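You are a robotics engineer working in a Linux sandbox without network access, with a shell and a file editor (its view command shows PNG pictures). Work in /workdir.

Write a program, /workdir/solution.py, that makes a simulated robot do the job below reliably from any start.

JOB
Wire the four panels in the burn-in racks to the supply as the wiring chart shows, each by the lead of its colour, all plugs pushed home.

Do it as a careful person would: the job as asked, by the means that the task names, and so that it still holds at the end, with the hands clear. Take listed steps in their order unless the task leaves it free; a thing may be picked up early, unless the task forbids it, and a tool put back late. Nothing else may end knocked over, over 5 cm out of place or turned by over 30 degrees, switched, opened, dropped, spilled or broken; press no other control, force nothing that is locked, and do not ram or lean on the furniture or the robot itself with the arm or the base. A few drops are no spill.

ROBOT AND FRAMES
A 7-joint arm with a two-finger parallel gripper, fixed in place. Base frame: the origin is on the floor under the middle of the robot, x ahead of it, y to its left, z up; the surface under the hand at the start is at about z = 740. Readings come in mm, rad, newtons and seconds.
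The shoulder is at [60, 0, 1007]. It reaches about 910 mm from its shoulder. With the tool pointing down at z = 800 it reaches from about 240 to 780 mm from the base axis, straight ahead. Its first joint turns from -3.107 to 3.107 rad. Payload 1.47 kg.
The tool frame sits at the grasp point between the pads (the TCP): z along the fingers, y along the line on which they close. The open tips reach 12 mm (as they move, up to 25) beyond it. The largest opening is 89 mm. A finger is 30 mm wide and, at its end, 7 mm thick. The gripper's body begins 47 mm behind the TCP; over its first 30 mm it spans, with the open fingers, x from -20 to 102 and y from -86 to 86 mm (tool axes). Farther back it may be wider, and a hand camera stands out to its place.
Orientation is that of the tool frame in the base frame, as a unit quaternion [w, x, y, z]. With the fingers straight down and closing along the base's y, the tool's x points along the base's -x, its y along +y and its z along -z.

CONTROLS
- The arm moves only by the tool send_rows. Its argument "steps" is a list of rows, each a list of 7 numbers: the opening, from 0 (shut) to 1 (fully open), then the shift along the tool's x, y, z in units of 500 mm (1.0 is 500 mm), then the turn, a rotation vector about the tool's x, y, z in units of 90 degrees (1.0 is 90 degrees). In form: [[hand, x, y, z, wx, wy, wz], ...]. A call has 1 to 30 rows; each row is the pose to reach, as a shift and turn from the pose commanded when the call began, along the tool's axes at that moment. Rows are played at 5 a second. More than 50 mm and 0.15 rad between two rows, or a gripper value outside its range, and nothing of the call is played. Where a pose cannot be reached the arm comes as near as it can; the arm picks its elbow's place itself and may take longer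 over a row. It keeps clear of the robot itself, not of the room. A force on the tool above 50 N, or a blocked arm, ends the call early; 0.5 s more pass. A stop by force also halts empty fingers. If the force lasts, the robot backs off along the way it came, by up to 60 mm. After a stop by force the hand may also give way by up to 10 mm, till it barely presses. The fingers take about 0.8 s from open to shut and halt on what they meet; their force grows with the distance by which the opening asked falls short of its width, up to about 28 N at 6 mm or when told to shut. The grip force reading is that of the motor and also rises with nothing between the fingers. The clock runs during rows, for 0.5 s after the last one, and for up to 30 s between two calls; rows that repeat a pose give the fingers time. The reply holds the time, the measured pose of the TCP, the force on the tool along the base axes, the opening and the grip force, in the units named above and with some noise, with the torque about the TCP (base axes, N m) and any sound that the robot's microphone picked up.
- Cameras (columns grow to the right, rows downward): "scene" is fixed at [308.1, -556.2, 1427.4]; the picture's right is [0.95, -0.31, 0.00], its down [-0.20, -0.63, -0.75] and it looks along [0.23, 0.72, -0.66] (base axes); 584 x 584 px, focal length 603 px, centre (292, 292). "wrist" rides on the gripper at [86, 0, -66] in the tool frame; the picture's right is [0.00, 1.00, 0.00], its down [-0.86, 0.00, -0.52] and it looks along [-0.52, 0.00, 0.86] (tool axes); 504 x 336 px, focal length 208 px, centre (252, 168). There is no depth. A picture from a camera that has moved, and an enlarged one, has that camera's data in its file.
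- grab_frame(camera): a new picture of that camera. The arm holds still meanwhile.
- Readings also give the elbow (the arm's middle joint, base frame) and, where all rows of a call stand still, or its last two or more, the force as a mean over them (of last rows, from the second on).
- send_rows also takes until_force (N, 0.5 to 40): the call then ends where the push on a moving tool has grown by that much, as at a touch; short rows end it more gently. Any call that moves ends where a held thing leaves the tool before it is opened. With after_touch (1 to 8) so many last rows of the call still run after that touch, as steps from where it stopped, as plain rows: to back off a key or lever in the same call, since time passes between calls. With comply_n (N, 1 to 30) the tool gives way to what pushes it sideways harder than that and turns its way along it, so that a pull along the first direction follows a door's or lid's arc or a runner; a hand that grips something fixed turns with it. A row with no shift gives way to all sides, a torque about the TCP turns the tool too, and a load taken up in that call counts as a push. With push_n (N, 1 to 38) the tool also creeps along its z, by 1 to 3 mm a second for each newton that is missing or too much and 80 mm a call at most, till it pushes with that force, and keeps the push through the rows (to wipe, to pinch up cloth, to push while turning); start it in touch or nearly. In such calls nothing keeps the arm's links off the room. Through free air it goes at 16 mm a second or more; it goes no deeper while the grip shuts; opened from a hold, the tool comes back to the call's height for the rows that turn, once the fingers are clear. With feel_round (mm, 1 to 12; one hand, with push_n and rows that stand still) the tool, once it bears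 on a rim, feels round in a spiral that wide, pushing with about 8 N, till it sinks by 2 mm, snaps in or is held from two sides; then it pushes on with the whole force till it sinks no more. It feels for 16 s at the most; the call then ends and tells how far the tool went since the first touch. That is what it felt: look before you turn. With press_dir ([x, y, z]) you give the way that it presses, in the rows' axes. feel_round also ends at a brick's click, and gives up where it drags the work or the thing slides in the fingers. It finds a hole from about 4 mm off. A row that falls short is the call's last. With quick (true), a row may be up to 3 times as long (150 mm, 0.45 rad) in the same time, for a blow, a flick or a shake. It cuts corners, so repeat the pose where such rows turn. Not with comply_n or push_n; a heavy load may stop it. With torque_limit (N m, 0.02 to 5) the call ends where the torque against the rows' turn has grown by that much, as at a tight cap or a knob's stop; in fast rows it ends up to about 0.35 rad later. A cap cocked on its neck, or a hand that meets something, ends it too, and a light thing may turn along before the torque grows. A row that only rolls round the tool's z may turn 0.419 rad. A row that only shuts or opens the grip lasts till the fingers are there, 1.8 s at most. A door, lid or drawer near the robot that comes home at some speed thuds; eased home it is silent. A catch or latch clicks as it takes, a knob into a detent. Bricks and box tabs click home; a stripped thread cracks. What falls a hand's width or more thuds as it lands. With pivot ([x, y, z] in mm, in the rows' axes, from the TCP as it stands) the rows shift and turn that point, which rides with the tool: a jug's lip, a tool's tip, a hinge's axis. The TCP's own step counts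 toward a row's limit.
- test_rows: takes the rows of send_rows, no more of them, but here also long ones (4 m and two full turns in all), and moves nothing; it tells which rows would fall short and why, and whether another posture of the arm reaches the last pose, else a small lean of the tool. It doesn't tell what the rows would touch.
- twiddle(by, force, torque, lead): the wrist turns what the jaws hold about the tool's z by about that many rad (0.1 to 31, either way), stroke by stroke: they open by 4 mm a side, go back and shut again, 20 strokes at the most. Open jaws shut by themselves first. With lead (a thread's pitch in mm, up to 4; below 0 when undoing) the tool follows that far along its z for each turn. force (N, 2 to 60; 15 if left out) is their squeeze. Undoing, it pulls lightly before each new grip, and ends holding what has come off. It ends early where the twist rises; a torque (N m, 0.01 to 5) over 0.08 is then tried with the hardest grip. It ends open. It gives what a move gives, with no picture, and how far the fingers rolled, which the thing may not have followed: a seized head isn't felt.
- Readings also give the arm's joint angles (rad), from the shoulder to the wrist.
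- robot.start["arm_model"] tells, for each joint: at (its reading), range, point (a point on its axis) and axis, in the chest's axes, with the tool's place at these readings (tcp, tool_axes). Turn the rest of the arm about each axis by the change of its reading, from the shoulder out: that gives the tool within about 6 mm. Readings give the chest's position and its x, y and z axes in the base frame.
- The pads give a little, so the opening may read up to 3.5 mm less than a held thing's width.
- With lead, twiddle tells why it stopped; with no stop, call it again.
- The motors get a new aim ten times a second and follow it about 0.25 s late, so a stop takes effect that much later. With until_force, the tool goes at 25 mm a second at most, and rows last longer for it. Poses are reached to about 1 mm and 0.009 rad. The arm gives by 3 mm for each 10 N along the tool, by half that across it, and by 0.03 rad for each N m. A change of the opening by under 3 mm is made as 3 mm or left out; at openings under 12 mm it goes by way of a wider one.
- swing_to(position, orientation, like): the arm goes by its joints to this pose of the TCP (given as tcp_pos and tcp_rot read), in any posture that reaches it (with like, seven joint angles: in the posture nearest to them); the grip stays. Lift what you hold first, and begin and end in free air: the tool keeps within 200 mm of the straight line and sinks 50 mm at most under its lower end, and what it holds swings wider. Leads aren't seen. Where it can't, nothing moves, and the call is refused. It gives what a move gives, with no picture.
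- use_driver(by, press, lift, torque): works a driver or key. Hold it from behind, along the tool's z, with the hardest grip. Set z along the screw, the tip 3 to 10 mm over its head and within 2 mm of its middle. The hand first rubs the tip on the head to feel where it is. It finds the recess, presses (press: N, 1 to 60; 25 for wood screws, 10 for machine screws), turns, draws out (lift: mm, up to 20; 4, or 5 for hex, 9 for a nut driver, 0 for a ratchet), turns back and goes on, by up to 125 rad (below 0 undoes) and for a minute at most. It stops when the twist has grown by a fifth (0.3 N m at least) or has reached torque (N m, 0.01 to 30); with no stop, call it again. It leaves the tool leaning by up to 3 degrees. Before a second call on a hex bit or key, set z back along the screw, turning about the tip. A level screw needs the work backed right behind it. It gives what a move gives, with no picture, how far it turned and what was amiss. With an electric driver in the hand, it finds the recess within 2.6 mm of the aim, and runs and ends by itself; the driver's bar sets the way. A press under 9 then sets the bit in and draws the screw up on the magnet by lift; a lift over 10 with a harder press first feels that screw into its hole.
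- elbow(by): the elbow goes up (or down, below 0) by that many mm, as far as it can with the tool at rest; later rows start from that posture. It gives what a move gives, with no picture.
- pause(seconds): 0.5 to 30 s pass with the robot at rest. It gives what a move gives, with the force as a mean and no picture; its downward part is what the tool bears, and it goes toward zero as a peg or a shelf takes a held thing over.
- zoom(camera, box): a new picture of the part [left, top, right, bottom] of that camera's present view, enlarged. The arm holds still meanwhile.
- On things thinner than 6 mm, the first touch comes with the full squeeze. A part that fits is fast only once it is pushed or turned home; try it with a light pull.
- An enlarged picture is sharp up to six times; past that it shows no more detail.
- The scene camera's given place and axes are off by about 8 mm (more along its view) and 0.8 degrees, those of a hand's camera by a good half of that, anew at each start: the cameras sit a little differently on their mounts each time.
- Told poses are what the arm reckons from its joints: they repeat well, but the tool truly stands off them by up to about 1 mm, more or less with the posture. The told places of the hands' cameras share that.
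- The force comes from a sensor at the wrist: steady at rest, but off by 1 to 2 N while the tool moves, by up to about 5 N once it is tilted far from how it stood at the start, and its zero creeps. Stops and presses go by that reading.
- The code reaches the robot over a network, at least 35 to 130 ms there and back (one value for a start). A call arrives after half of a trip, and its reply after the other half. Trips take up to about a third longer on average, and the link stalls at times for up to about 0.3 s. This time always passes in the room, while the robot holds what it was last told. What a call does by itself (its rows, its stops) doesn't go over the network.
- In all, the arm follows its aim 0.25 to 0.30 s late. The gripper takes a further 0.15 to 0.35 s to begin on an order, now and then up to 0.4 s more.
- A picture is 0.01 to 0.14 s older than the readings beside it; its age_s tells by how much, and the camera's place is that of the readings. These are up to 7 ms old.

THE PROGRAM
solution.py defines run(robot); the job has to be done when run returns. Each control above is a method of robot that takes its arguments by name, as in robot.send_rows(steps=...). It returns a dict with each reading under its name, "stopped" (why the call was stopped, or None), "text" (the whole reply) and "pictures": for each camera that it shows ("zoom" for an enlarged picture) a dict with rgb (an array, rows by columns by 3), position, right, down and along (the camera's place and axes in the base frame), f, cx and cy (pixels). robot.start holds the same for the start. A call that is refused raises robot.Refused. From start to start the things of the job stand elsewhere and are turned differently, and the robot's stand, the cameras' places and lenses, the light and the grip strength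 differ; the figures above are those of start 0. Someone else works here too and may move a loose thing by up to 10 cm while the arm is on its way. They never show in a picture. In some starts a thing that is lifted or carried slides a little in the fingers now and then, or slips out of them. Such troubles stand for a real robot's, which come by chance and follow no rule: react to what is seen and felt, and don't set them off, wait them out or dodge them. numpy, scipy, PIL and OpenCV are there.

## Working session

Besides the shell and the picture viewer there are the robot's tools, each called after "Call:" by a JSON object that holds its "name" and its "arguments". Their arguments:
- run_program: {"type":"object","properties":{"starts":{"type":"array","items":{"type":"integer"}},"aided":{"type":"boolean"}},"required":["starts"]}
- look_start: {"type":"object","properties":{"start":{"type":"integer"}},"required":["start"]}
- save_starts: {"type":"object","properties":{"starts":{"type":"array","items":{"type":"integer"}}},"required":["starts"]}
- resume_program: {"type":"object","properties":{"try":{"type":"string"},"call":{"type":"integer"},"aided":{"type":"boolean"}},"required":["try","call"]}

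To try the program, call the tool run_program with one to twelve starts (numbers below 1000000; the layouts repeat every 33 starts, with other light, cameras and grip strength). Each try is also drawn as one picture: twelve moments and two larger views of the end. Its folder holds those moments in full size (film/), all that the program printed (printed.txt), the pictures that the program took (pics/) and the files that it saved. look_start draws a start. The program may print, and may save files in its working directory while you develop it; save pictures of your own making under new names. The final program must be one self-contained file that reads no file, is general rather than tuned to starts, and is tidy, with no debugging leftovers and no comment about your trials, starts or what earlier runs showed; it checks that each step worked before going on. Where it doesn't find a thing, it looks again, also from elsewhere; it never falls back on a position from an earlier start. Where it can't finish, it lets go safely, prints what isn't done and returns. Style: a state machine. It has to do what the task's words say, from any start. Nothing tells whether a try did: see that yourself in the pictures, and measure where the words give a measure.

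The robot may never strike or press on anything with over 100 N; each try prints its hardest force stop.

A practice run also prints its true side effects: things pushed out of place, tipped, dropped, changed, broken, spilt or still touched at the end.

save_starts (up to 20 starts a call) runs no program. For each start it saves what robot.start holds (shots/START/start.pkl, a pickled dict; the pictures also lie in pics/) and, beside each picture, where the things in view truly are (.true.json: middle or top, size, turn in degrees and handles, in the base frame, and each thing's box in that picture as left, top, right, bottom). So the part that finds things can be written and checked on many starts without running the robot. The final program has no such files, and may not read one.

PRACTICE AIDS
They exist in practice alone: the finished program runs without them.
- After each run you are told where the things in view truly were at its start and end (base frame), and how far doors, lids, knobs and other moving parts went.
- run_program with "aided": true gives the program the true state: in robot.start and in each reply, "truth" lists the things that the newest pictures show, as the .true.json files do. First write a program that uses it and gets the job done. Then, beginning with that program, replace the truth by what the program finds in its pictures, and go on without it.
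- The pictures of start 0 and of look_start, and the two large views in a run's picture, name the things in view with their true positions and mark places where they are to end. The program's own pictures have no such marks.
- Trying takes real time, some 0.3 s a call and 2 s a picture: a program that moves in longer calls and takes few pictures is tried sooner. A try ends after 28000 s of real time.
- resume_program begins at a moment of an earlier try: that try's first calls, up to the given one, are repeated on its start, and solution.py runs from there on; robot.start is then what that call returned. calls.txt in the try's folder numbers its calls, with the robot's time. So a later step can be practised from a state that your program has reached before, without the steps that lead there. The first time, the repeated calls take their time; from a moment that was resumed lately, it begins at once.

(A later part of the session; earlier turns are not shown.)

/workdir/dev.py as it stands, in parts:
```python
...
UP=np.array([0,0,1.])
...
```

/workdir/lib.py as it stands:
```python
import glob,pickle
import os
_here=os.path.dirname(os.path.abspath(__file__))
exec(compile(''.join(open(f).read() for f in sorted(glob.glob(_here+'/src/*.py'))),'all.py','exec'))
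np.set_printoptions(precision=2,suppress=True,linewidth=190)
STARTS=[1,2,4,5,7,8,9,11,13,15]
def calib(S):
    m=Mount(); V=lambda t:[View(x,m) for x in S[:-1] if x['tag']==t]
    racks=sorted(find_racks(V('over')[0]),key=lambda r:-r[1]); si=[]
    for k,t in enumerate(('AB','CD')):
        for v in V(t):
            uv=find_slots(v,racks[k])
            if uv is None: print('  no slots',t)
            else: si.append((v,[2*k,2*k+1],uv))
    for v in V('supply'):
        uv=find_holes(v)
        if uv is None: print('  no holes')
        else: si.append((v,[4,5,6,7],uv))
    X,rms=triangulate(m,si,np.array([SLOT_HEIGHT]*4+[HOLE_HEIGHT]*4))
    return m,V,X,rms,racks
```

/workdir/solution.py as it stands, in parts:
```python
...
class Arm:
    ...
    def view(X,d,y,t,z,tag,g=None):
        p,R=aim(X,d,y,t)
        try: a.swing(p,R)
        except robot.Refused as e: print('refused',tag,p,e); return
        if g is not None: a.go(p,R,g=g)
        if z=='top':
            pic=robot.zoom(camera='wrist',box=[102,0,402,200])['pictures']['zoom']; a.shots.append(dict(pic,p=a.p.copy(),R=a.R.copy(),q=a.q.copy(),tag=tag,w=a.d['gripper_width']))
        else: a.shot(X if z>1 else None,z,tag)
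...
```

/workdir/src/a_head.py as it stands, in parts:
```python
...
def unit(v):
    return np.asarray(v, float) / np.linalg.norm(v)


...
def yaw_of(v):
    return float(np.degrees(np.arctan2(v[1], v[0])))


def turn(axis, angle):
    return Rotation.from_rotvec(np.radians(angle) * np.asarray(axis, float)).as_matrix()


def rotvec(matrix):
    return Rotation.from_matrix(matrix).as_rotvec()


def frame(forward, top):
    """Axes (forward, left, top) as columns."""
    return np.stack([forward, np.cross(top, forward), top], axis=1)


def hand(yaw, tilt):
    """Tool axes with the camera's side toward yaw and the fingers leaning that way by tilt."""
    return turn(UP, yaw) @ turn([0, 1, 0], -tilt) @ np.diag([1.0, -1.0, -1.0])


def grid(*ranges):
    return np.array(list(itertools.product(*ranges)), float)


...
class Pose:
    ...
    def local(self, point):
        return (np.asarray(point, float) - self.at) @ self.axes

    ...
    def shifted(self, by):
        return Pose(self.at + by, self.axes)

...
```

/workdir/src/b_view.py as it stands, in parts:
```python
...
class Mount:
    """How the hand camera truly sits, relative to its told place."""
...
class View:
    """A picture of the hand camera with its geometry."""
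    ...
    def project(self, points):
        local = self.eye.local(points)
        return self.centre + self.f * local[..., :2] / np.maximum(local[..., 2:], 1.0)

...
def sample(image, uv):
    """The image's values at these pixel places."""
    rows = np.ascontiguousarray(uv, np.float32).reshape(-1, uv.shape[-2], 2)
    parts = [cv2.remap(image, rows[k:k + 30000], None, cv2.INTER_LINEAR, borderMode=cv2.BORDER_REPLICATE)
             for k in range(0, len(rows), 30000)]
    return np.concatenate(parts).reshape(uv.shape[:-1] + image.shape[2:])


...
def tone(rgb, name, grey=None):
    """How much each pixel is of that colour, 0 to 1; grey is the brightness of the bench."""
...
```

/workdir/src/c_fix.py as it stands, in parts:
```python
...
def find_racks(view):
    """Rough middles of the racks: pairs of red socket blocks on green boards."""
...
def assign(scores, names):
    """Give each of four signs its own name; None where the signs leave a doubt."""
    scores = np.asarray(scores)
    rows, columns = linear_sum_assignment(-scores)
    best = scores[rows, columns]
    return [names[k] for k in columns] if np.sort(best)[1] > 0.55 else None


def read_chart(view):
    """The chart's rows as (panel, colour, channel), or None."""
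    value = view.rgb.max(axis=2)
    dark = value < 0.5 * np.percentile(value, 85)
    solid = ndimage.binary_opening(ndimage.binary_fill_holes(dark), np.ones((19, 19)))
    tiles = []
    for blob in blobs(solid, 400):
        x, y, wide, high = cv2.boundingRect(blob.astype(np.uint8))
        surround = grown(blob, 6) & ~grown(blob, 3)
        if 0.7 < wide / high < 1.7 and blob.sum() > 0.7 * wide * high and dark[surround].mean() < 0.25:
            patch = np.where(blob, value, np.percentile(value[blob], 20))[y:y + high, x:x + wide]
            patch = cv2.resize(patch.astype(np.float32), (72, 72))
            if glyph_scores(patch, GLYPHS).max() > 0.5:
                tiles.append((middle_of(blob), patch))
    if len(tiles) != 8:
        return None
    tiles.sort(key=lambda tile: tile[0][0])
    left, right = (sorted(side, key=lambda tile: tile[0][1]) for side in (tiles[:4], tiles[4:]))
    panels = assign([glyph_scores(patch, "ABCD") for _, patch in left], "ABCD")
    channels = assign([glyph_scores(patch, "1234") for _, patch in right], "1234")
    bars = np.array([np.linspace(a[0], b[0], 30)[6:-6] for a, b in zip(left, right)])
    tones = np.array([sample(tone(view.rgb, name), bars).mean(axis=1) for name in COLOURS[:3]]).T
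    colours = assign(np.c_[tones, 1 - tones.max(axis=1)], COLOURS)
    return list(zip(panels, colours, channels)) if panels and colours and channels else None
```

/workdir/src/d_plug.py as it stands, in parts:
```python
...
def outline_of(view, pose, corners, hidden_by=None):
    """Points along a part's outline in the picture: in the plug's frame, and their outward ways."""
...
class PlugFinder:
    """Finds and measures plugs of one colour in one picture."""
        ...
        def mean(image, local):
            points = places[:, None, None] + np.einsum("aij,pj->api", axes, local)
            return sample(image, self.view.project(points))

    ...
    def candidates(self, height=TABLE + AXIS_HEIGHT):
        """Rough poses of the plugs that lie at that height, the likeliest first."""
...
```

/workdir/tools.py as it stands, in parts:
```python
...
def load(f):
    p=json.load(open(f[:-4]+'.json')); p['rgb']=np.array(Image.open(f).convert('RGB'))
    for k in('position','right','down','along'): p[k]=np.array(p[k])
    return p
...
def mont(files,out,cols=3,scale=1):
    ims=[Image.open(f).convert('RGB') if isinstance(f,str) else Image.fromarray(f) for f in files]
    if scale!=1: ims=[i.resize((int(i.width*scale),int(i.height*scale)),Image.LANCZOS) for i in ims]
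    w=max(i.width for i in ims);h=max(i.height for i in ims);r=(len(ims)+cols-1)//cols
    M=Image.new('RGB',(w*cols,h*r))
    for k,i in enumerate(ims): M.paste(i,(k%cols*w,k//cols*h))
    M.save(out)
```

View /workdir/v/a.png

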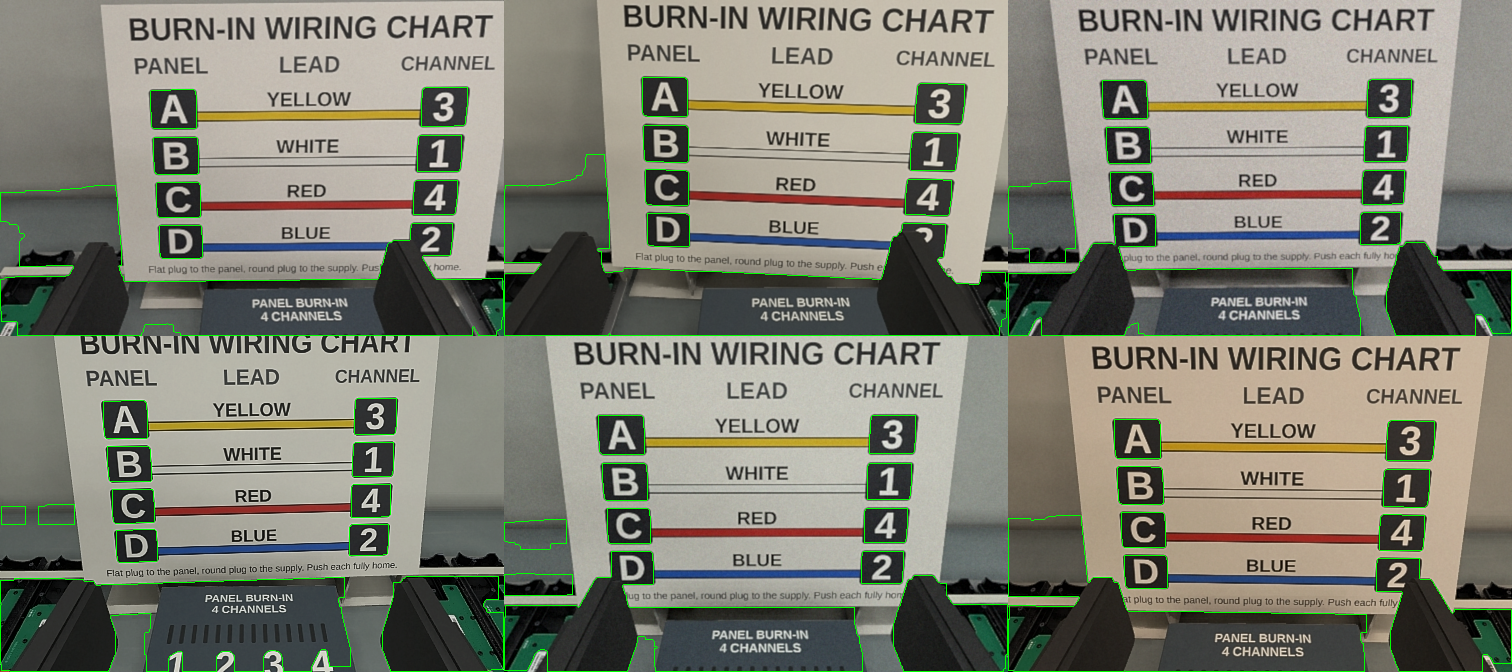

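```bash
cd /workdir; python - <<'E'
import re
s=open('src/c_fix.py').read()
old=s[s.index("    bars = np.array([np.linspace"):s.index("    colours = assign(np.c_")]
new='''    bars = np.array([np.linspace(a[0], b[0], 30)[6:-6] for a, b in zip(left, right)])
    bands = bars[:, None] + grid([0], np.linspace(-0.35, 0.35, 15))[:, None] * np.linalg.norm(left[1][0] - left[0][0])
    tones = np.array([sample(tone(view.rgb, name), bands).mean(axis=2).max(axis=1) for name in COLOURS[:3]]).T
'''
s=s.replace(old,new); open('src/c_fix.py','w').write(s)
E
cat > src/e_model.py <<'E'
# ---------------------------------------------------------------- the arm and the room, as models

class Chain:
    """The arm's kinematics, from the model that the robot gives."""

    def __init__(self, start):
        model = start["arm_model"]
        chest = Pose(np.array(start["chest position"]), np.array(start["chest axes"]).T)
        self.rest = np.array(model["at"])
        self.low, self.high = np.array(model["range"]).T
        self.points = chest.point(model["point"])
        self.ways = np.array([unit(chest.axes @ axis) for axis in model["axis"]])
        self.tool = chest @ Pose(np.array(model["tcp"]), Rotation.from_matrix(np.array(model["tool_axes"]).T).as_matrix())

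    def forward(self, joints):
        """The tool's pose and its Jacobian, with shifts in units of 300 mm."""
        swings = Rotation.from_rotvec(self.ways * (joints - self.rest)[:, None]).as_matrix()
        link, points, ways = Pose(np.zeros(3), np.eye(3)), [], []
        for point, way, swing in zip(self.points, self.ways, swings):
            points.append(link.point(point))
            ways.append(link.axes @ way)
            link = link @ Pose(point - swing @ point, swing)
        tool = link @ self.tool
        return tool, np.vstack([np.cross(ways, tool.at - np.array(points)).T / 300, np.transpose(ways)])

    def solve(self, pose):
        """Joint angles, elbow up and clear of their limits, that reach the pose; or None."""
        outward = pose.point([0, 0, -250]) - self.points[0]
        roll = np.radians((yaw_of(outward) - yaw_of(pose.axes[:, 1]) + 90) % 360 - 180)
        liked = np.array([np.radians(yaw_of(outward)), 0.3, 0.0, 1.2, 0.0, 1.2, roll])
        for start in (liked, liked * [1, 1, 1, 1, 1, 1, -1]):
            joints = start
            for step in range(50):
                tool, jacobian = self.forward(joints)
                miss = np.r_[(pose.at - tool.at) / 300, rotvec(pose.axes @ tool.axes.T)]
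                if step > 12 and np.linalg.norm(miss) < 1e-3:
                    return joints
                inverse = jacobian.T @ np.linalg.inv(jacobian @ jacobian.T + 1e-4 * np.eye(6))
                change = inverse @ miss + (0.3 if step < 12 else 0) * (np.eye(7) - inverse @ jacobian) @ (start - joints)
                change /= max(1.0, np.abs(change).max() / 0.4)
                joints = np.clip(joints + change, self.low + JOINT_MARGINS, self.high - JOINT_MARGINS)
        return None


JOINT_MARGINS = np.array([0.1, 0.1, 0.1, 0.1, 0.1, 0.1, 0.3])
E
python - <<'E'
from lib import *
st=pickle.load(open('shots/0/start.pkl','rb')); C=Chain(st)
print(C.low,C.high)
for yaw in (0,60,120,150,170,-90,-150):
    p=Pose(np.array([500,100,800.]),hand(yaw,0)); q=C.solve(p); 
    outward = p.point([0, 0, -250]) - C.points[0]
    print(yaw,q,np.radians((yaw_of(outward) - yaw_of(p.axes[:, 1]) + 90) % 360 - 180))
for s in STARTS:
    S=pickle.load(open(f'runs/010_start{s}/shots.pkl','rb'))
    print(s,[read_chart(View(x,Mount())) is not None for x in S[:-1] if x['tag'].startswith('chart')],end=' ')
E
```

```text
[-3.05 -2.02 -3.05 -0.05 -3.05 -1.66 -3.05] [3.05 2.06 3.05 3.16 3.05 3.11 3.05]
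0 [ 0.22  0.22 -0.    2.31 -0.    0.61  0.22] 0.22355166603625634
60 [ 0.22  0.22  0.    2.31 -0.    0.61 -0.82] -0.8236458851603414
120 [ 0.22  0.22  0.    2.31 -0.    0.61 -1.87] -1.870843436356939
150 [ 0.22  0.22  0.    2.31 -0.    0.61 -2.39] -2.3944422119552384
170 [ 0.22  0.22  0.    2.31 -0.    0.61 -2.74] -2.7435080623541044
-90 [ 0.22  0.22  0.    2.31 -0.    0.61  1.79] 1.7943479928311519
-150 None 2.8415455440277495
1 [False, False] 2 [False, False] 4 [False, False] 5 [False, True] 7 [False, False] 8 [False, False] 9 [False, False] 11 [False, False] 13 [False, False] 15 [False, False] 
```

```bash
cd /workdir; cat > t7.py <<'E'
from lib import *
from tools import mont
ims=[]
def draw(im,v,pose,lo,hi,col):
    c=grid(*zip(lo,hi)); uv=v.project(pose.point(c))*1.5
    for i in range(8):
        for j in range(i):
            if (c[i]!=c[j]).sum()==1: cv2.line(im,tuple(int(a) for a in uv[i]),tuple(int(a) for a in uv[j]),col,1,cv2.LINE_AA)
S=pickle.load(open(f'runs/010_start5/shots.pkl','rb'))
m,V,X,rms,racks=calib(S)
for v in V('AB')[:2]+V('CD')[:2]+V('supply')[:1]+V('over'):
    im=cv2.resize(np.clip(v.rgb*220/np.percentile(v.rgb,98),0,255).astype(np.uint8),None,fx=1.5,fy=1.5,interpolation=cv2.INTER_CUBIC)
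    for k in (0,2):
        P=Pose((X[k]+X[k+1])/2*[1,1,0]+UP*740,np.eye(3))
        draw(im,v,P,(-110,-100,0),(170,72,4),(0,255,255))
        draw(im,v,P,(-86,-85,0),(170,60,25),(255,0,255))
        draw(im,v,P,(-52,-100,0),(-40,72,38),(255,255,0))
    P=Pose(X[4:].mean(0)*[1,1,0]+UP*740,np.eye(3))
    draw(im,v,P,(0,-103,0),(110,103,85),(0,255,0))
    ims.append(im)
mont(ims,'v/a.png',2)
E
python t7.py
```

```text
(no output)
```

View /workdir/v/a.png

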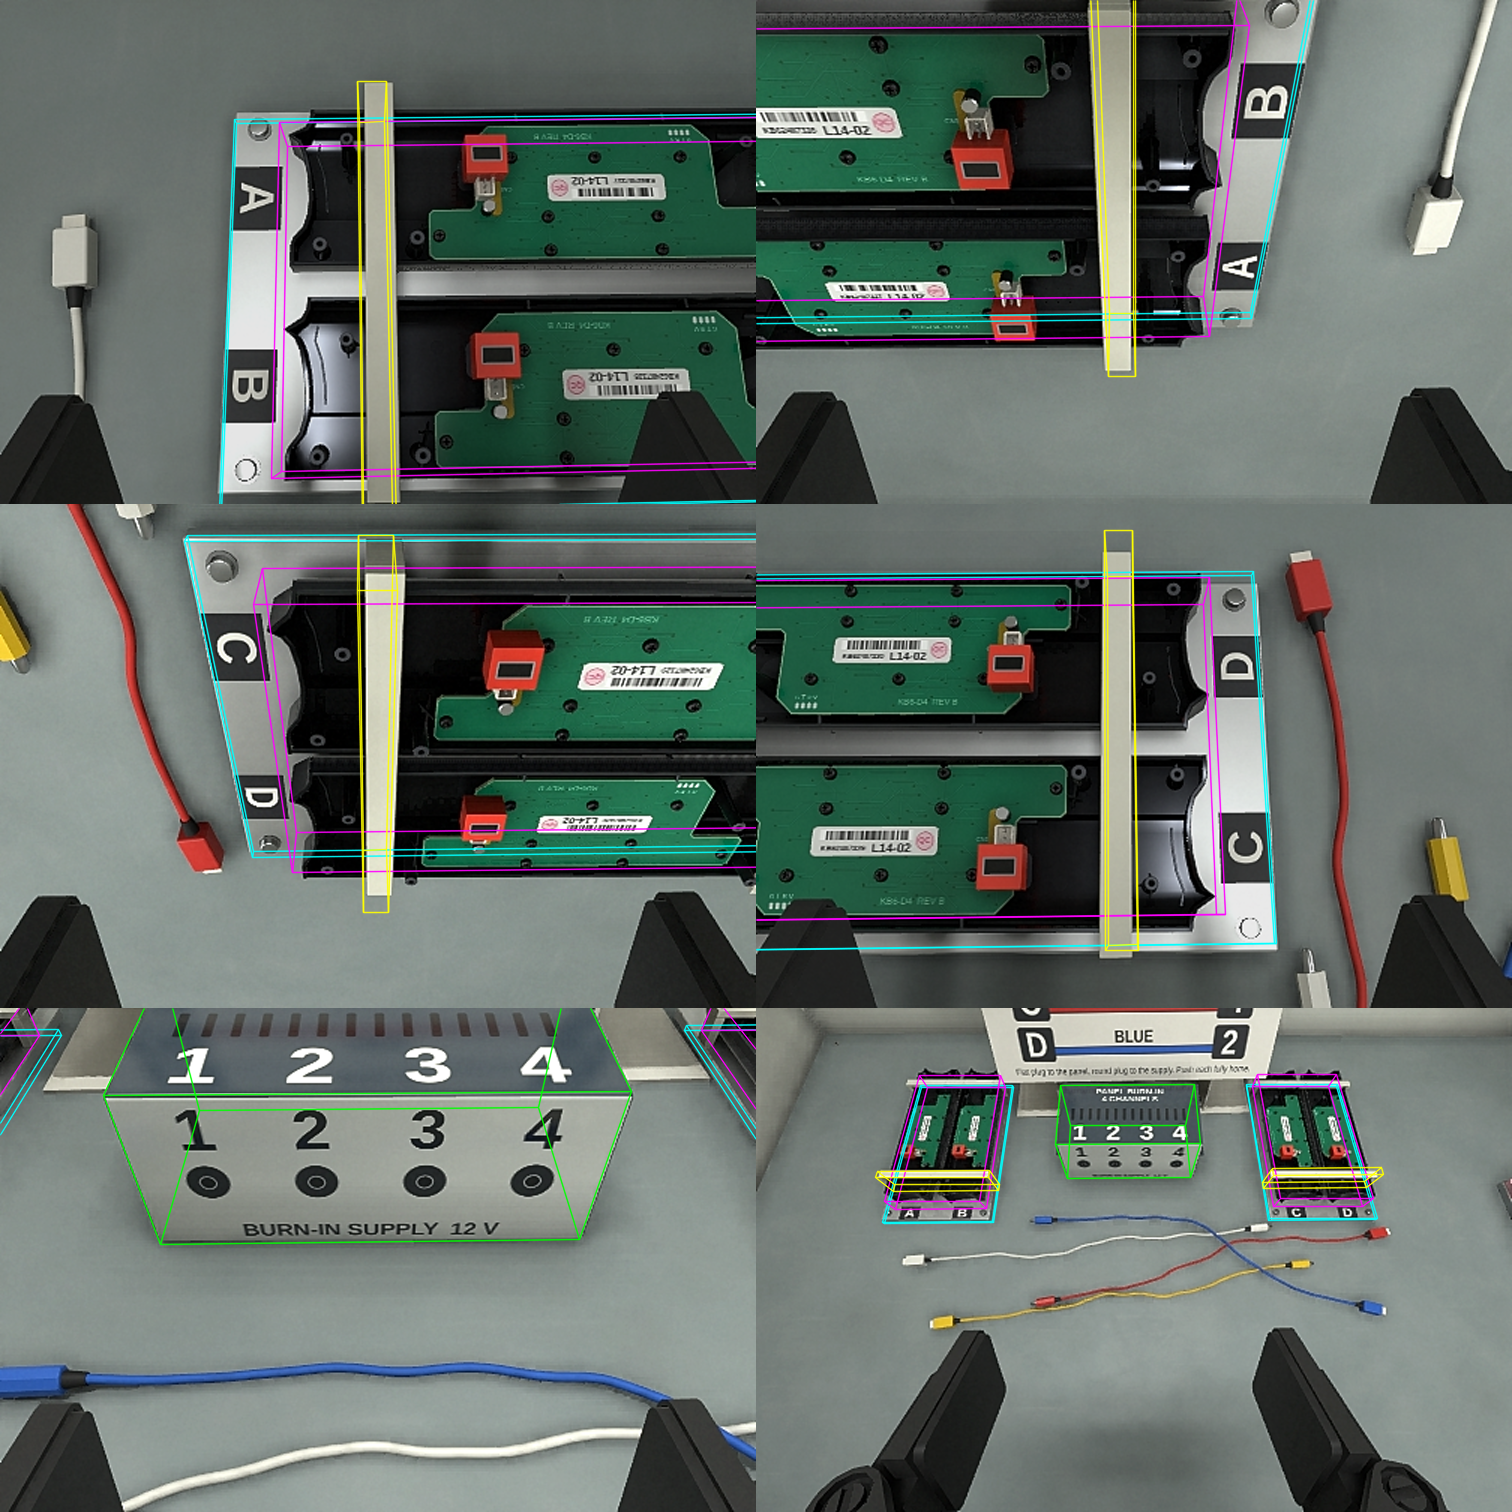

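```bash
cd /workdir; python - <<'E'
s=open('src/e_model.py').read()
s=s.replace('''

JOINT_MARGINS = np.array([0.1, 0.1, 0.1, 0.1, 0.1, 0.1, 0.3])
''','')
s=s.replace('''class Chain:''','''JOINT_MARGINS = np.array([0.1, 0.1, 0.1, 0.1, 0.1, 0.1, 0.3])
FULL_OPENING = 89.0


class Chain:''')
s+='''

def loft(first, last, steps):
    """Points on the skin between two outlines."""
    rims = [np.concatenate([np.linspace(a, b, 4, endpoint=False) for a, b in zip(rim, np.roll(rim, -1, axis=0))])
            for rim in (np.array(first, float), np.array(last, float))]
    return np.linspace(*rims, steps).reshape(-1, 3)


def section(xs, ys, z):
    return [[xs[0], ys[0], z], [xs[1], ys[0], z], [xs[1], ys[1], z], [xs[0], ys[1], z]]


def side_view(corners, y):
    return [[x, y, z] for x, z in corners]


PAD = [(16, -16), (16, 21), (14.8, 23.8), (12, 25), (-12, 25), (-14.8, 23.8), (-16, 21), (-16, -16)]
CAMERA_BOX = [(92, -102), (111, -90), (99, -68), (79, -80)]
HAND_BODY = np.concatenate([
    loft(section((-24, 24), (-52, 52), -48), section((-38, 38), (-45, 45), -156), 10),
    loft(section((-45, 45), (-45, 45), -156), section((-50, 50), (-50, 50), -300), 8),
    loft(section((-55, -31), (-17, 17), -86), section((-55, -31), (-17, 17), -123), 4),
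    loft(section((30, 45), (-10, 10), -125), section((85, 100), (-10, 10), -95), 5),
    loft(side_view(CAMERA_BOX, -21), side_view(CAMERA_BOX, 21), 5)])


def hand_points(opening):
    """Points on the hand's skin, in the tool's frame."""
    half = opening / 2
    finger = np.concatenate([
        loft(side_view(PAD, half), side_view(PAD, half + 7), 2),
        loft(section((-8, 8), (half + 7, half + 14), 15), section((-10, 10), (half + 7, half + 16), -12), 4),
        loft(section((-10, 10), (half + 7, half + 16), -12), section((-12, 12), (40, max(60, half + 42)), -45), 5)])
    return np.concatenate([finger, finger * [1, -1, 1], HAND_BODY])


class Room:
    """The fixtures on the bench, as boxes."""

    def __init__(self):
        self.boxes = []

    def add(self, pose, low, high):
        self.boxes.append((pose, np.add(low, high) / 2, np.subtract(high, low) / 2))

    def add_rack(self, base):
        self.add(base, (-88, -86, 0), (230, 58, 29))
        self.add(base, (-53, -100, 0), (-38, 72, 37))
        for y in (-SLOT_PITCH / 2, SLOT_PITCH / 2):
            self.add(base, (-9, y - 9, 0), (9, y + 9, SLOT_HEIGHT))

    def add_supply(self, base):
        self.add(base, (0, -103, 0), (110, 103, 86))
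        self.add(base, (130, -175, 0), (400, 175, 330))

    def distance(self, points):
        """From each point to the nearest box; below 0 inside it."""
        nearest = np.full(np.shape(points)[:-1], 1000.0)
        for pose, middle, half in self.boxes:
            beyond = np.abs(pose.local(points) - middle) - half
            nearest = np.minimum(nearest, np.linalg.norm(np.maximum(beyond, 0), axis=-1) + np.minimum(beyond.max(axis=-1), 0))
        return nearest

    def clearance(self, pose, opening):
        """How far the hand stays from the fixtures, and its body from the bench."""
        return min(self.distance(pose.point(hand_points(opening))).min(), pose.point(HAND_BODY)[:, 2].min() - TABLE)
'''
open('src/e_model.py','w').write(s)
E
cat > t8.py <<'E'
from lib import *
st=pickle.load(open('shots/0/start.pkl','rb')); C=Chain(st)
def grip(a):
    s,c=np.sin(np.radians(a)),np.cos(np.radians(a))
    back=21*s-12*c+4/s+9.8*c/s-11.5
    return Pose(np.array([-back,0,12*s+21*c+4+0.8-6]),hand(0,a))
for s in STARTS[:5]:
    S=pickle.load(open(f'runs/010_start{s}/shots.pkl','rb'))
    m,V,X,rms,racks=calib(S); R=Room()
    for k in (0,2): R.add_rack(Pose((X[k]+X[k+1])/2*[1,1,0]+UP*740,np.eye(3)))
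    R.add_supply(Pose(X[4:].mean(0)*[1,1,0]+UP*740,np.eye(3)))
    print(s,X[0],X[3])
    for k in range(4):
      for side in (1,-1):
        seat=Pose(X[k]+UP*13.3,frame(-UP,np.array([0,side,0.])))
        out=[]
        for a in (30,35,40,45,50,55,60,65):
            p=seat@grip(a); q=C.solve(p.shifted(UP*25))
            out.append('   -    ' if q is None else '%4.1f/%.1f'%(R.clearance(p,26),q[3]))
        if any('/' in o for o in out): print('  ','ABCD'[k],side,' '.join(out))
print([grip(a).at for a in (30,40,50,60)])
E
python t8.py
```

```text
  no slots AB
1 [686.11 434.61 775.33] [ 686.06 -256.75  775.23]
   A -1  4.4/1.2  4.0/1.2  3.7/1.2  2.7/1.2  2.2/1.1  2.2/1.1  2.6/1.0  3.2/0.9
   B -1  4.6/1.4  4.0/1.4  4.0/1.4  2.9/1.4  2.5/1.3  2.5/1.3  2.8/1.3  3.5/1.2
   C 1 -6.1/1.4 -9.0/1.5 -11.7/1.5 -13.0/1.5 -13.1/1.5 -12.0/1.5 -4.3/1.5  3.6/1.5
   C -1    -        -        -        -      1.9/0.5  1.9/0.7  2.3/0.9  3.0/1.0
   D 1  4.3/1.5  3.9/1.5  3.6/1.5  2.6/1.5  2.1/1.5  2.1/1.5  2.5/1.4  3.2/1.4
  no slots AB
  no slots AB
2 [-30.64  28.7  775.5 ] [ 686.64 -257.86  774.74]
   A 1  0.7/2.8 -2.3/2.8 -4.1/2.9 -5.2/3.0 -5.6/3.0    -        -        -    
   A -1  0.7/3.0 -2.3/3.0    -        -        -        -        -        -    
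   B 1  8.7/3.0    -        -        -        -        -        -        -    
   B -1  4.0/2.9  3.3/2.9  3.3/3.0  2.8/3.0    -        -        -        -    
   C 1 -5.3/1.4 -8.3/1.5 -10.9/1.5 -12.2/1.5 -12.4/1.5 -11.2/1.5 -4.4/1.5  3.4/1.5
   C -1    -        -        -        -      1.7/0.4  1.7/0.7  2.1/0.9  2.8/1.0
   D 1  4.2/1.4  3.9/1.5  3.1/1.5  2.1/1.5  1.6/1.5  1.6/1.5  2.0/1.4  2.7/1.4
4 [685.5  486.1  775.22] [ 686.37 -206.12  775.47]
   A -1  4.4/1.1  3.9/1.1  3.6/1.1  2.5/1.0  2.1/0.9  2.1/0.9  2.5/0.7    -    
   B -1  4.3/1.3  3.9/1.3  3.4/1.3  2.3/1.3  1.9/1.2  1.9/1.2  2.3/1.1  2.9/1.1
   C 1 -5.5/1.4 -8.5/1.4 -11.1/1.4 -12.5/1.5 -12.6/1.5 -11.4/1.5 -4.0/1.5  3.8/1.5
   C -1    -      3.9/0.5  3.7/0.7  2.6/0.8  2.2/0.9  2.2/1.0  2.6/1.1  3.2/1.2
   D 1  4.5/1.5  4.0/1.5  3.8/1.5  2.8/1.5  2.3/1.5  2.3/1.5  2.7/1.5  3.4/1.5
   D -1    -        -        -        -        -        -      2.7/0.6  3.4/0.8
5 [735.3  485.08 774.94] [ 734.83 -207.19  775.25]
   B -1  4.2/0.9  3.8/0.9  3.4/0.9  2.4/0.8  1.9/0.8  1.9/0.7  2.3/0.5    -    
   C 1 -5.6/1.1 -8.6/1.1 -11.2/1.1 -12.6/1.1 -12.7/1.2 -11.5/1.2 -4.2/1.2  3.6/1.2
   C -1    -        -        -        -        -        -        -      3.0/0.6
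   D 1  4.3/1.1  3.8/1.2  3.6/1.2  2.6/1.2  2.1/1.2  2.1/1.2  2.5/1.2  3.2/1.1
7 [686.22 483.78 776.56] [ 684.93 -208.01  775.94]
   A -1  4.4/1.1  4.2/1.1  4.4/1.1  3.9/1.0  3.4/1.0  3.4/0.9  3.8/0.7  4.5/0.4
   B -1  5.5/1.3  4.4/1.3  4.4/1.3  4.5/1.3  4.0/1.2  4.0/1.2  4.4/1.1  5.1/1.1
   C 1 -5.8/1.4 -8.8/1.4 -11.4/1.5 -12.7/1.5 -12.9/1.5 -11.7/1.5 -4.0/1.5  4.8/1.5
   C -1    -      4.2/0.5  4.4/0.7  3.8/0.8  3.3/0.9  3.3/1.0  3.7/1.1  4.4/1.2
   D 1  4.7/1.5  4.0/1.5  4.3/1.5  3.3/1.5  2.8/1.5  2.8/1.5  3.2/1.5  3.9/1.5
   D -1    -        -        -        -        -        -      3.2/0.6  3.9/0.8
[array([-13.58,   0.  ,  22.99]), array([-10.71,   0.  ,  22.6 ]), array([-10.32,   0.  ,  21.49]), array([-10.96,   0.  ,  19.69])]
```

```bash
cd /workdir; python - <<'E'
import json,glob,pickle,numpy as np
for s in range(20):
    T=json.load(open(glob.glob(f'shots/{s}/pics/*scene*.true.json')[0]))
    st=pickle.load(open(f'shots/{s}/start.pkl','rb'))
    T=T if isinstance(T,dict) else {t['name']:t for t in T}
    k=[n for n in T if 'chart' in n]
    print(s,[np.round(T[n].get('centre',T[n].get('middle'))).tolist() for n in k],st['chest position'],end=' | ' if s%2==0 else '\n')
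print(T.keys()); print(T[[n for n in T if 'plug' in n][0]])
E
```

```text
0 [] [0.1, -0.0, 1007.1] | 1 [] [-0.1, -0.0, 1006.9]
2 [] [0.1, -0.1, 1007.1] | 3 [] [0.2, 0.1, 1007.1]
4 [] [0.0, -0.1, 1007.1] | 5 [] [0.1, -0.0, 1007.1]
6 [] [0.1, 0.0, 1006.9] | 7 [] [-0.0, 0.1, 1007.0]
8 [] [0.0, 0.2, 1006.9] | 9 [] [-0.1, 0.1, 1007.1]
10 [] [0.0, 0.0, 1007.0] | 11 [] [-0.1, -0.0, 1007.0]
12 [] [-0.1, 0.0, 1007.0] | 13 [] [0.0, 0.0, 1007.0]
14 [] [0.2, -0.1, 1006.8] | 15 [] [0.1, 0.1, 1007.0]
16 [] [-0.0, 0.2, 1007.1] | 17 [] [0.1, -0.1, 1007.0]
18 [] [0.1, -0.1, 1007.0] | 19 [] [-0.1, -0.1, 1007.1]
dict_keys(['time_s', 'things'])Traceback (most recent call last):
  File "<stdin>", line 8, in <module>
IndexError: list index out of range
```

```bash
cd /workdir; python - <<'E'
import json,glob,pickle,numpy as np
for s in range(20):
    T={}
    for f in glob.glob(f'shots/{s}/pics/*.true.json'):
        t=json.load(open(f))['things']; T.update(t if isinstance(t,dict) else {x['name']:x for x in t})
    k=[n for n in T if 'chart' in n]
    print(s,[np.round(T[n].get('centre',T[n].get('middle'))).tolist() for n in k],end=' | ' if s%4!=3 else '\n')
print(T[[n for n in T if 'plug' in n][0]])
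E
```

```text
0 [] | 1 [] | 2 [] | 3 []
4 [] | 5 [] | 6 [] | 7 [[888.0, 133.0, 908.0]]
8 [[885.0, 120.0, 908.0]] | 9 [] | 10 [] | 11 []
12 [] | 13 [] | 14 [] | 15 []
16 [] | 17 [] | 18 [] | 19 []
{'name': 'flat red plug', 'centre': [428.0, -208.0, 746.0], 'size': [12.0, 15.0, 42.0], 'yaw': -134.0, 'tilt': 90, 'foot_top_z': [740.0, 752.0], 'box': [373, 475, 399, 497]}
```

```bash
cd /workdir; python - <<'E'
from lib import *
for s in range(20):
    st=pickle.load(open(f'shots/{s}/start.pkl','rb'))
    v=View(st['pictures']['scene'],Mount())
    print(s,[np.round(r[:2]).tolist() for r in find_racks(v)],end=' | ' if s%3!=2 else '\n')
E
```

```text
0 [[682.0, 432.0], [683.0, -171.0]] | 1 [[689.0, 395.0], [689.0, -218.0]] | 2 [[661.0, 386.0], [665.0, -217.0]]
3 [[664.0, 461.0], [665.0, -135.0]] | 4 [[687.0, 436.0], [684.0, -171.0]] | 5 [[744.0, -176.0], [744.0, 446.0]]
6 [[677.0, -164.0]] | 7 [[686.0, 420.0], [693.0, -177.0]] | 8 [[674.0, -174.0], [672.0, 436.0]]
9 [[702.0, 446.0], [693.0, -189.0]] | 10 [[678.0, 430.0], [684.0, -174.0]] | 11 [[711.0, 487.0], [709.0, -140.0]]
12 [[696.0, 446.0], [691.0, -193.0]] | 13 [[674.0, -160.0], [676.0, 440.0]] | 14 [[647.0, 429.0], [657.0, -170.0]]
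15 [[730.0, 435.0], [720.0, -197.0]] | 16 [[681.0, 446.0], [684.0, -169.0]] | 17 [[675.0, -171.0]]
18 [[682.0, 432.0], [678.0, -173.0]] | 19 [[685.0, 459.0], [683.0, -159.0]] | 
```

```bash
cd /workdir; python - <<'E'
from lib import *
st=pickle.load(open('shots/0/start.pkl','rb')); C=Chain(st)
q=np.zeros(7)
swings = Rotation.from_rotvec(C.ways * (q - C.rest)[:, None]).as_matrix()
link=Pose(np.zeros(3), np.eye(3))
for point, way, swing in zip(C.points, C.ways, swings):
    print(link.point(point),link.axes@way); link = link @ Pose(point - swing @ point, swing)
print((link@C.tool).at)
def grip(a):
    s,c=np.sin(np.radians(a)),np.cos(np.radians(a))
    back=21*s-12*c+4/s+9.8*c/s-11.5
    return Pose(np.array([-back,0,12*s+21*c+4+0.8-6]),hand(0,a))
for yaw,lean in ((0,0),(2,0),(3,0),(4,0),(3,2),(4,2),(0,2)):
    seat=Pose(np.array([735.3,485,775.4]),turn(UP,-yaw)@turn([0,1,0],-lean)@frame(-UP,np.array([0,-1,0.])))@Pose(np.array([-13.3,0,0]),np.eye(3))
    o=[]
    for a in (20,25,30,35,40,45,50):
        p=seat@grip(a); q=C.solve(p); o.append('%.0f/%s'%(np.linalg.norm(p.point([0,0,-247])-[60,0,1007]),'-' if q is None else '%.2f'%q[3]))
    print(yaw,lean,o)
E
```

```text
[  60.1    -0.01 1007.1 ] [0. 0. 1.]
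[  60.1    -0.01 1007.1 ] [0. 1. 0.]
[  60.1     0.   1300.08] [-0. -0.  1.]
[ 112.62    0.01 1300.12] [0. 1. 0.]
[  35.12   -0.   1642.55] [-0. -0.  1.]
[  35.12   -0.   1642.55] [ 0.  1. -0.]
[ -40.97    0.02 1739.55] [-0.  0.  1.]
[ -40.99    0.06 1889.35]
0 0 ['722/-', '723/-', '724/-', '726/-', '730/-', '735/-', '741/-']
2 0 ['714/0.59', '715/0.57', '716/0.52', '719/-', '723/-', '729/-', '735/-']
3 0 ['710/0.67', '711/0.66', '713/0.62', '716/0.55', '720/-', '726/-', '733/-']
4 0 ['706/0.73', '707/0.72', '709/0.69', '712/0.64', '717/0.52', '723/-', '730/-']
3 2 ['706/0.73', '706/0.73', '708/0.71', '710/0.67', '714/0.60', '719/-', '726/-']
4 2 ['702/0.78', '703/0.78', '704/0.76', '707/0.73', '711/0.67', '716/0.54', '723/-']
0 2 ['718/0.45', '718/0.43', '719/-', '721/-', '724/-', '729/-', '734/-']
```

```bash
cd /workdir; cat > t5.py <<'E'
from lib import *
from tools import mont
import time
ims=[];M=[]
for s in STARTS:
    if s==2: continue
    S=pickle.load(open(f'runs/010_start{s}/shots.pkl','rb')); T=S[-1]
    m,V,X,rms,racks=calib(S); line=''
    for tag in [n for n in T if 'plug' in n]:
        for v in V(tag):
            col=tag.split()[1]; F=PlugFinder(v,col); tr=np.array(T[tag]['centre'])
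            cs=[c for c in F.candidates() if np.linalg.norm(c.at-tr)<8]
            if not cs: line+=' MISS '+tag; continue
            r=[F.fit(sh,cs[0],[2.5,2,0,0,0,7]) for sh in (ROUND,FLAT)]; k=int('flat' in tag)
            mg=r[k][1]-r[1-k][1]; line+=' %s%s %.2f/%.2f'%(tag[0],col[0],r[k][1],mg)
            if mg<0.07:
                im=np.clip(v.rgb*220/np.percentile(v.rgb,99),0,255).astype(np.uint8)
                u=v.project(tr).astype(int); im=cv2.resize(im,None,fx=2,fy=2,interpolation=cv2.INTER_CUBIC)
                for sh,p,c in((ROUND,r[0][0],(255,0,255)),(FLAT,r[1][0],(0,255,0))):
                    for part in (sh.body,sh.tip,sh.sleeve):
                        for q in v.project(p.point(outline_of(v,p,part)[0])): cv2.circle(im,tuple(int(a) for a in q*2+1),1,c,-1)
                ims.append(np.ascontiguousarray(im[max(0,2*u[1]-150):2*u[1]+150,2*u[0]-120:2*u[0]+120]))
    print(s,line)
mont(ims,'v/a.png',6)
E
time python t5.py
```

```text
  no slots AB
1  fr 0.42/0.12 rr 0.37/0.10 fy 0.50/0.16 ry 0.44/0.12 fb 0.40/0.10 rb 0.36/0.11 fw 0.55/0.22 rw 0.51/0.22
4  fr 0.43/0.11 rr 0.36/0.11 fy 0.49/0.15 ry 0.43/0.15 fb 0.31/-0.12 rb 0.39/0.14 fw 0.56/0.20 rw 0.53/0.21
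5  fr 0.45/0.13 rr 0.38/0.07 fy 0.52/0.17 ry 0.47/0.15 fb 0.43/0.13 rb 0.38/0.14 fw 0.55/0.21 rw 0.53/0.24
7  fr 0.42/0.12 rr 0.38/0.12 fy 0.49/0.15 ry 0.44/0.14 fb 0.42/0.11 rb 0.39/0.14 fw 0.57/0.21 rw 0.53/0.18
8  fr 0.43/0.12 rr 0.39/0.12 fy 0.53/0.18 ry 0.47/0.15 fb 0.41/0.12 rb 0.39/0.12 fw 0.58/0.24 rw 0.54/0.22
9  fr 0.40/0.11 rr 0.39/0.12 fy 0.50/0.17 ry 0.45/0.14 fb 0.40/0.12 rb 0.36/0.04 fw 0.56/0.24 rw 0.52/0.21
11  fr 0.44/0.12 rr 0.39/0.13 fy 0.50/0.15 ry 0.44/0.13 fb 0.40/0.10 rb 0.38/0.13 fw 0.57/0.22 rw 0.52/0.21
13  fr 0.41/0.10 rr 0.40/0.14 fy 0.52/0.17 ry 0.48/0.17 fb 0.39/0.09 rb 0.43/0.12 fw 0.58/0.22 rw 0.51/0.20
  no slots AB
15  fr 0.43/0.12 rr 0.37/0.11 fy 0.50/0.16 ry 0.47/0.16 fb 0.40/0.12 rb 0.35/0.11 fw 0.55/0.21 rw 0.50/0.21
real	0m10.028s
user	0m9.868s
sys	0m0.469s
```

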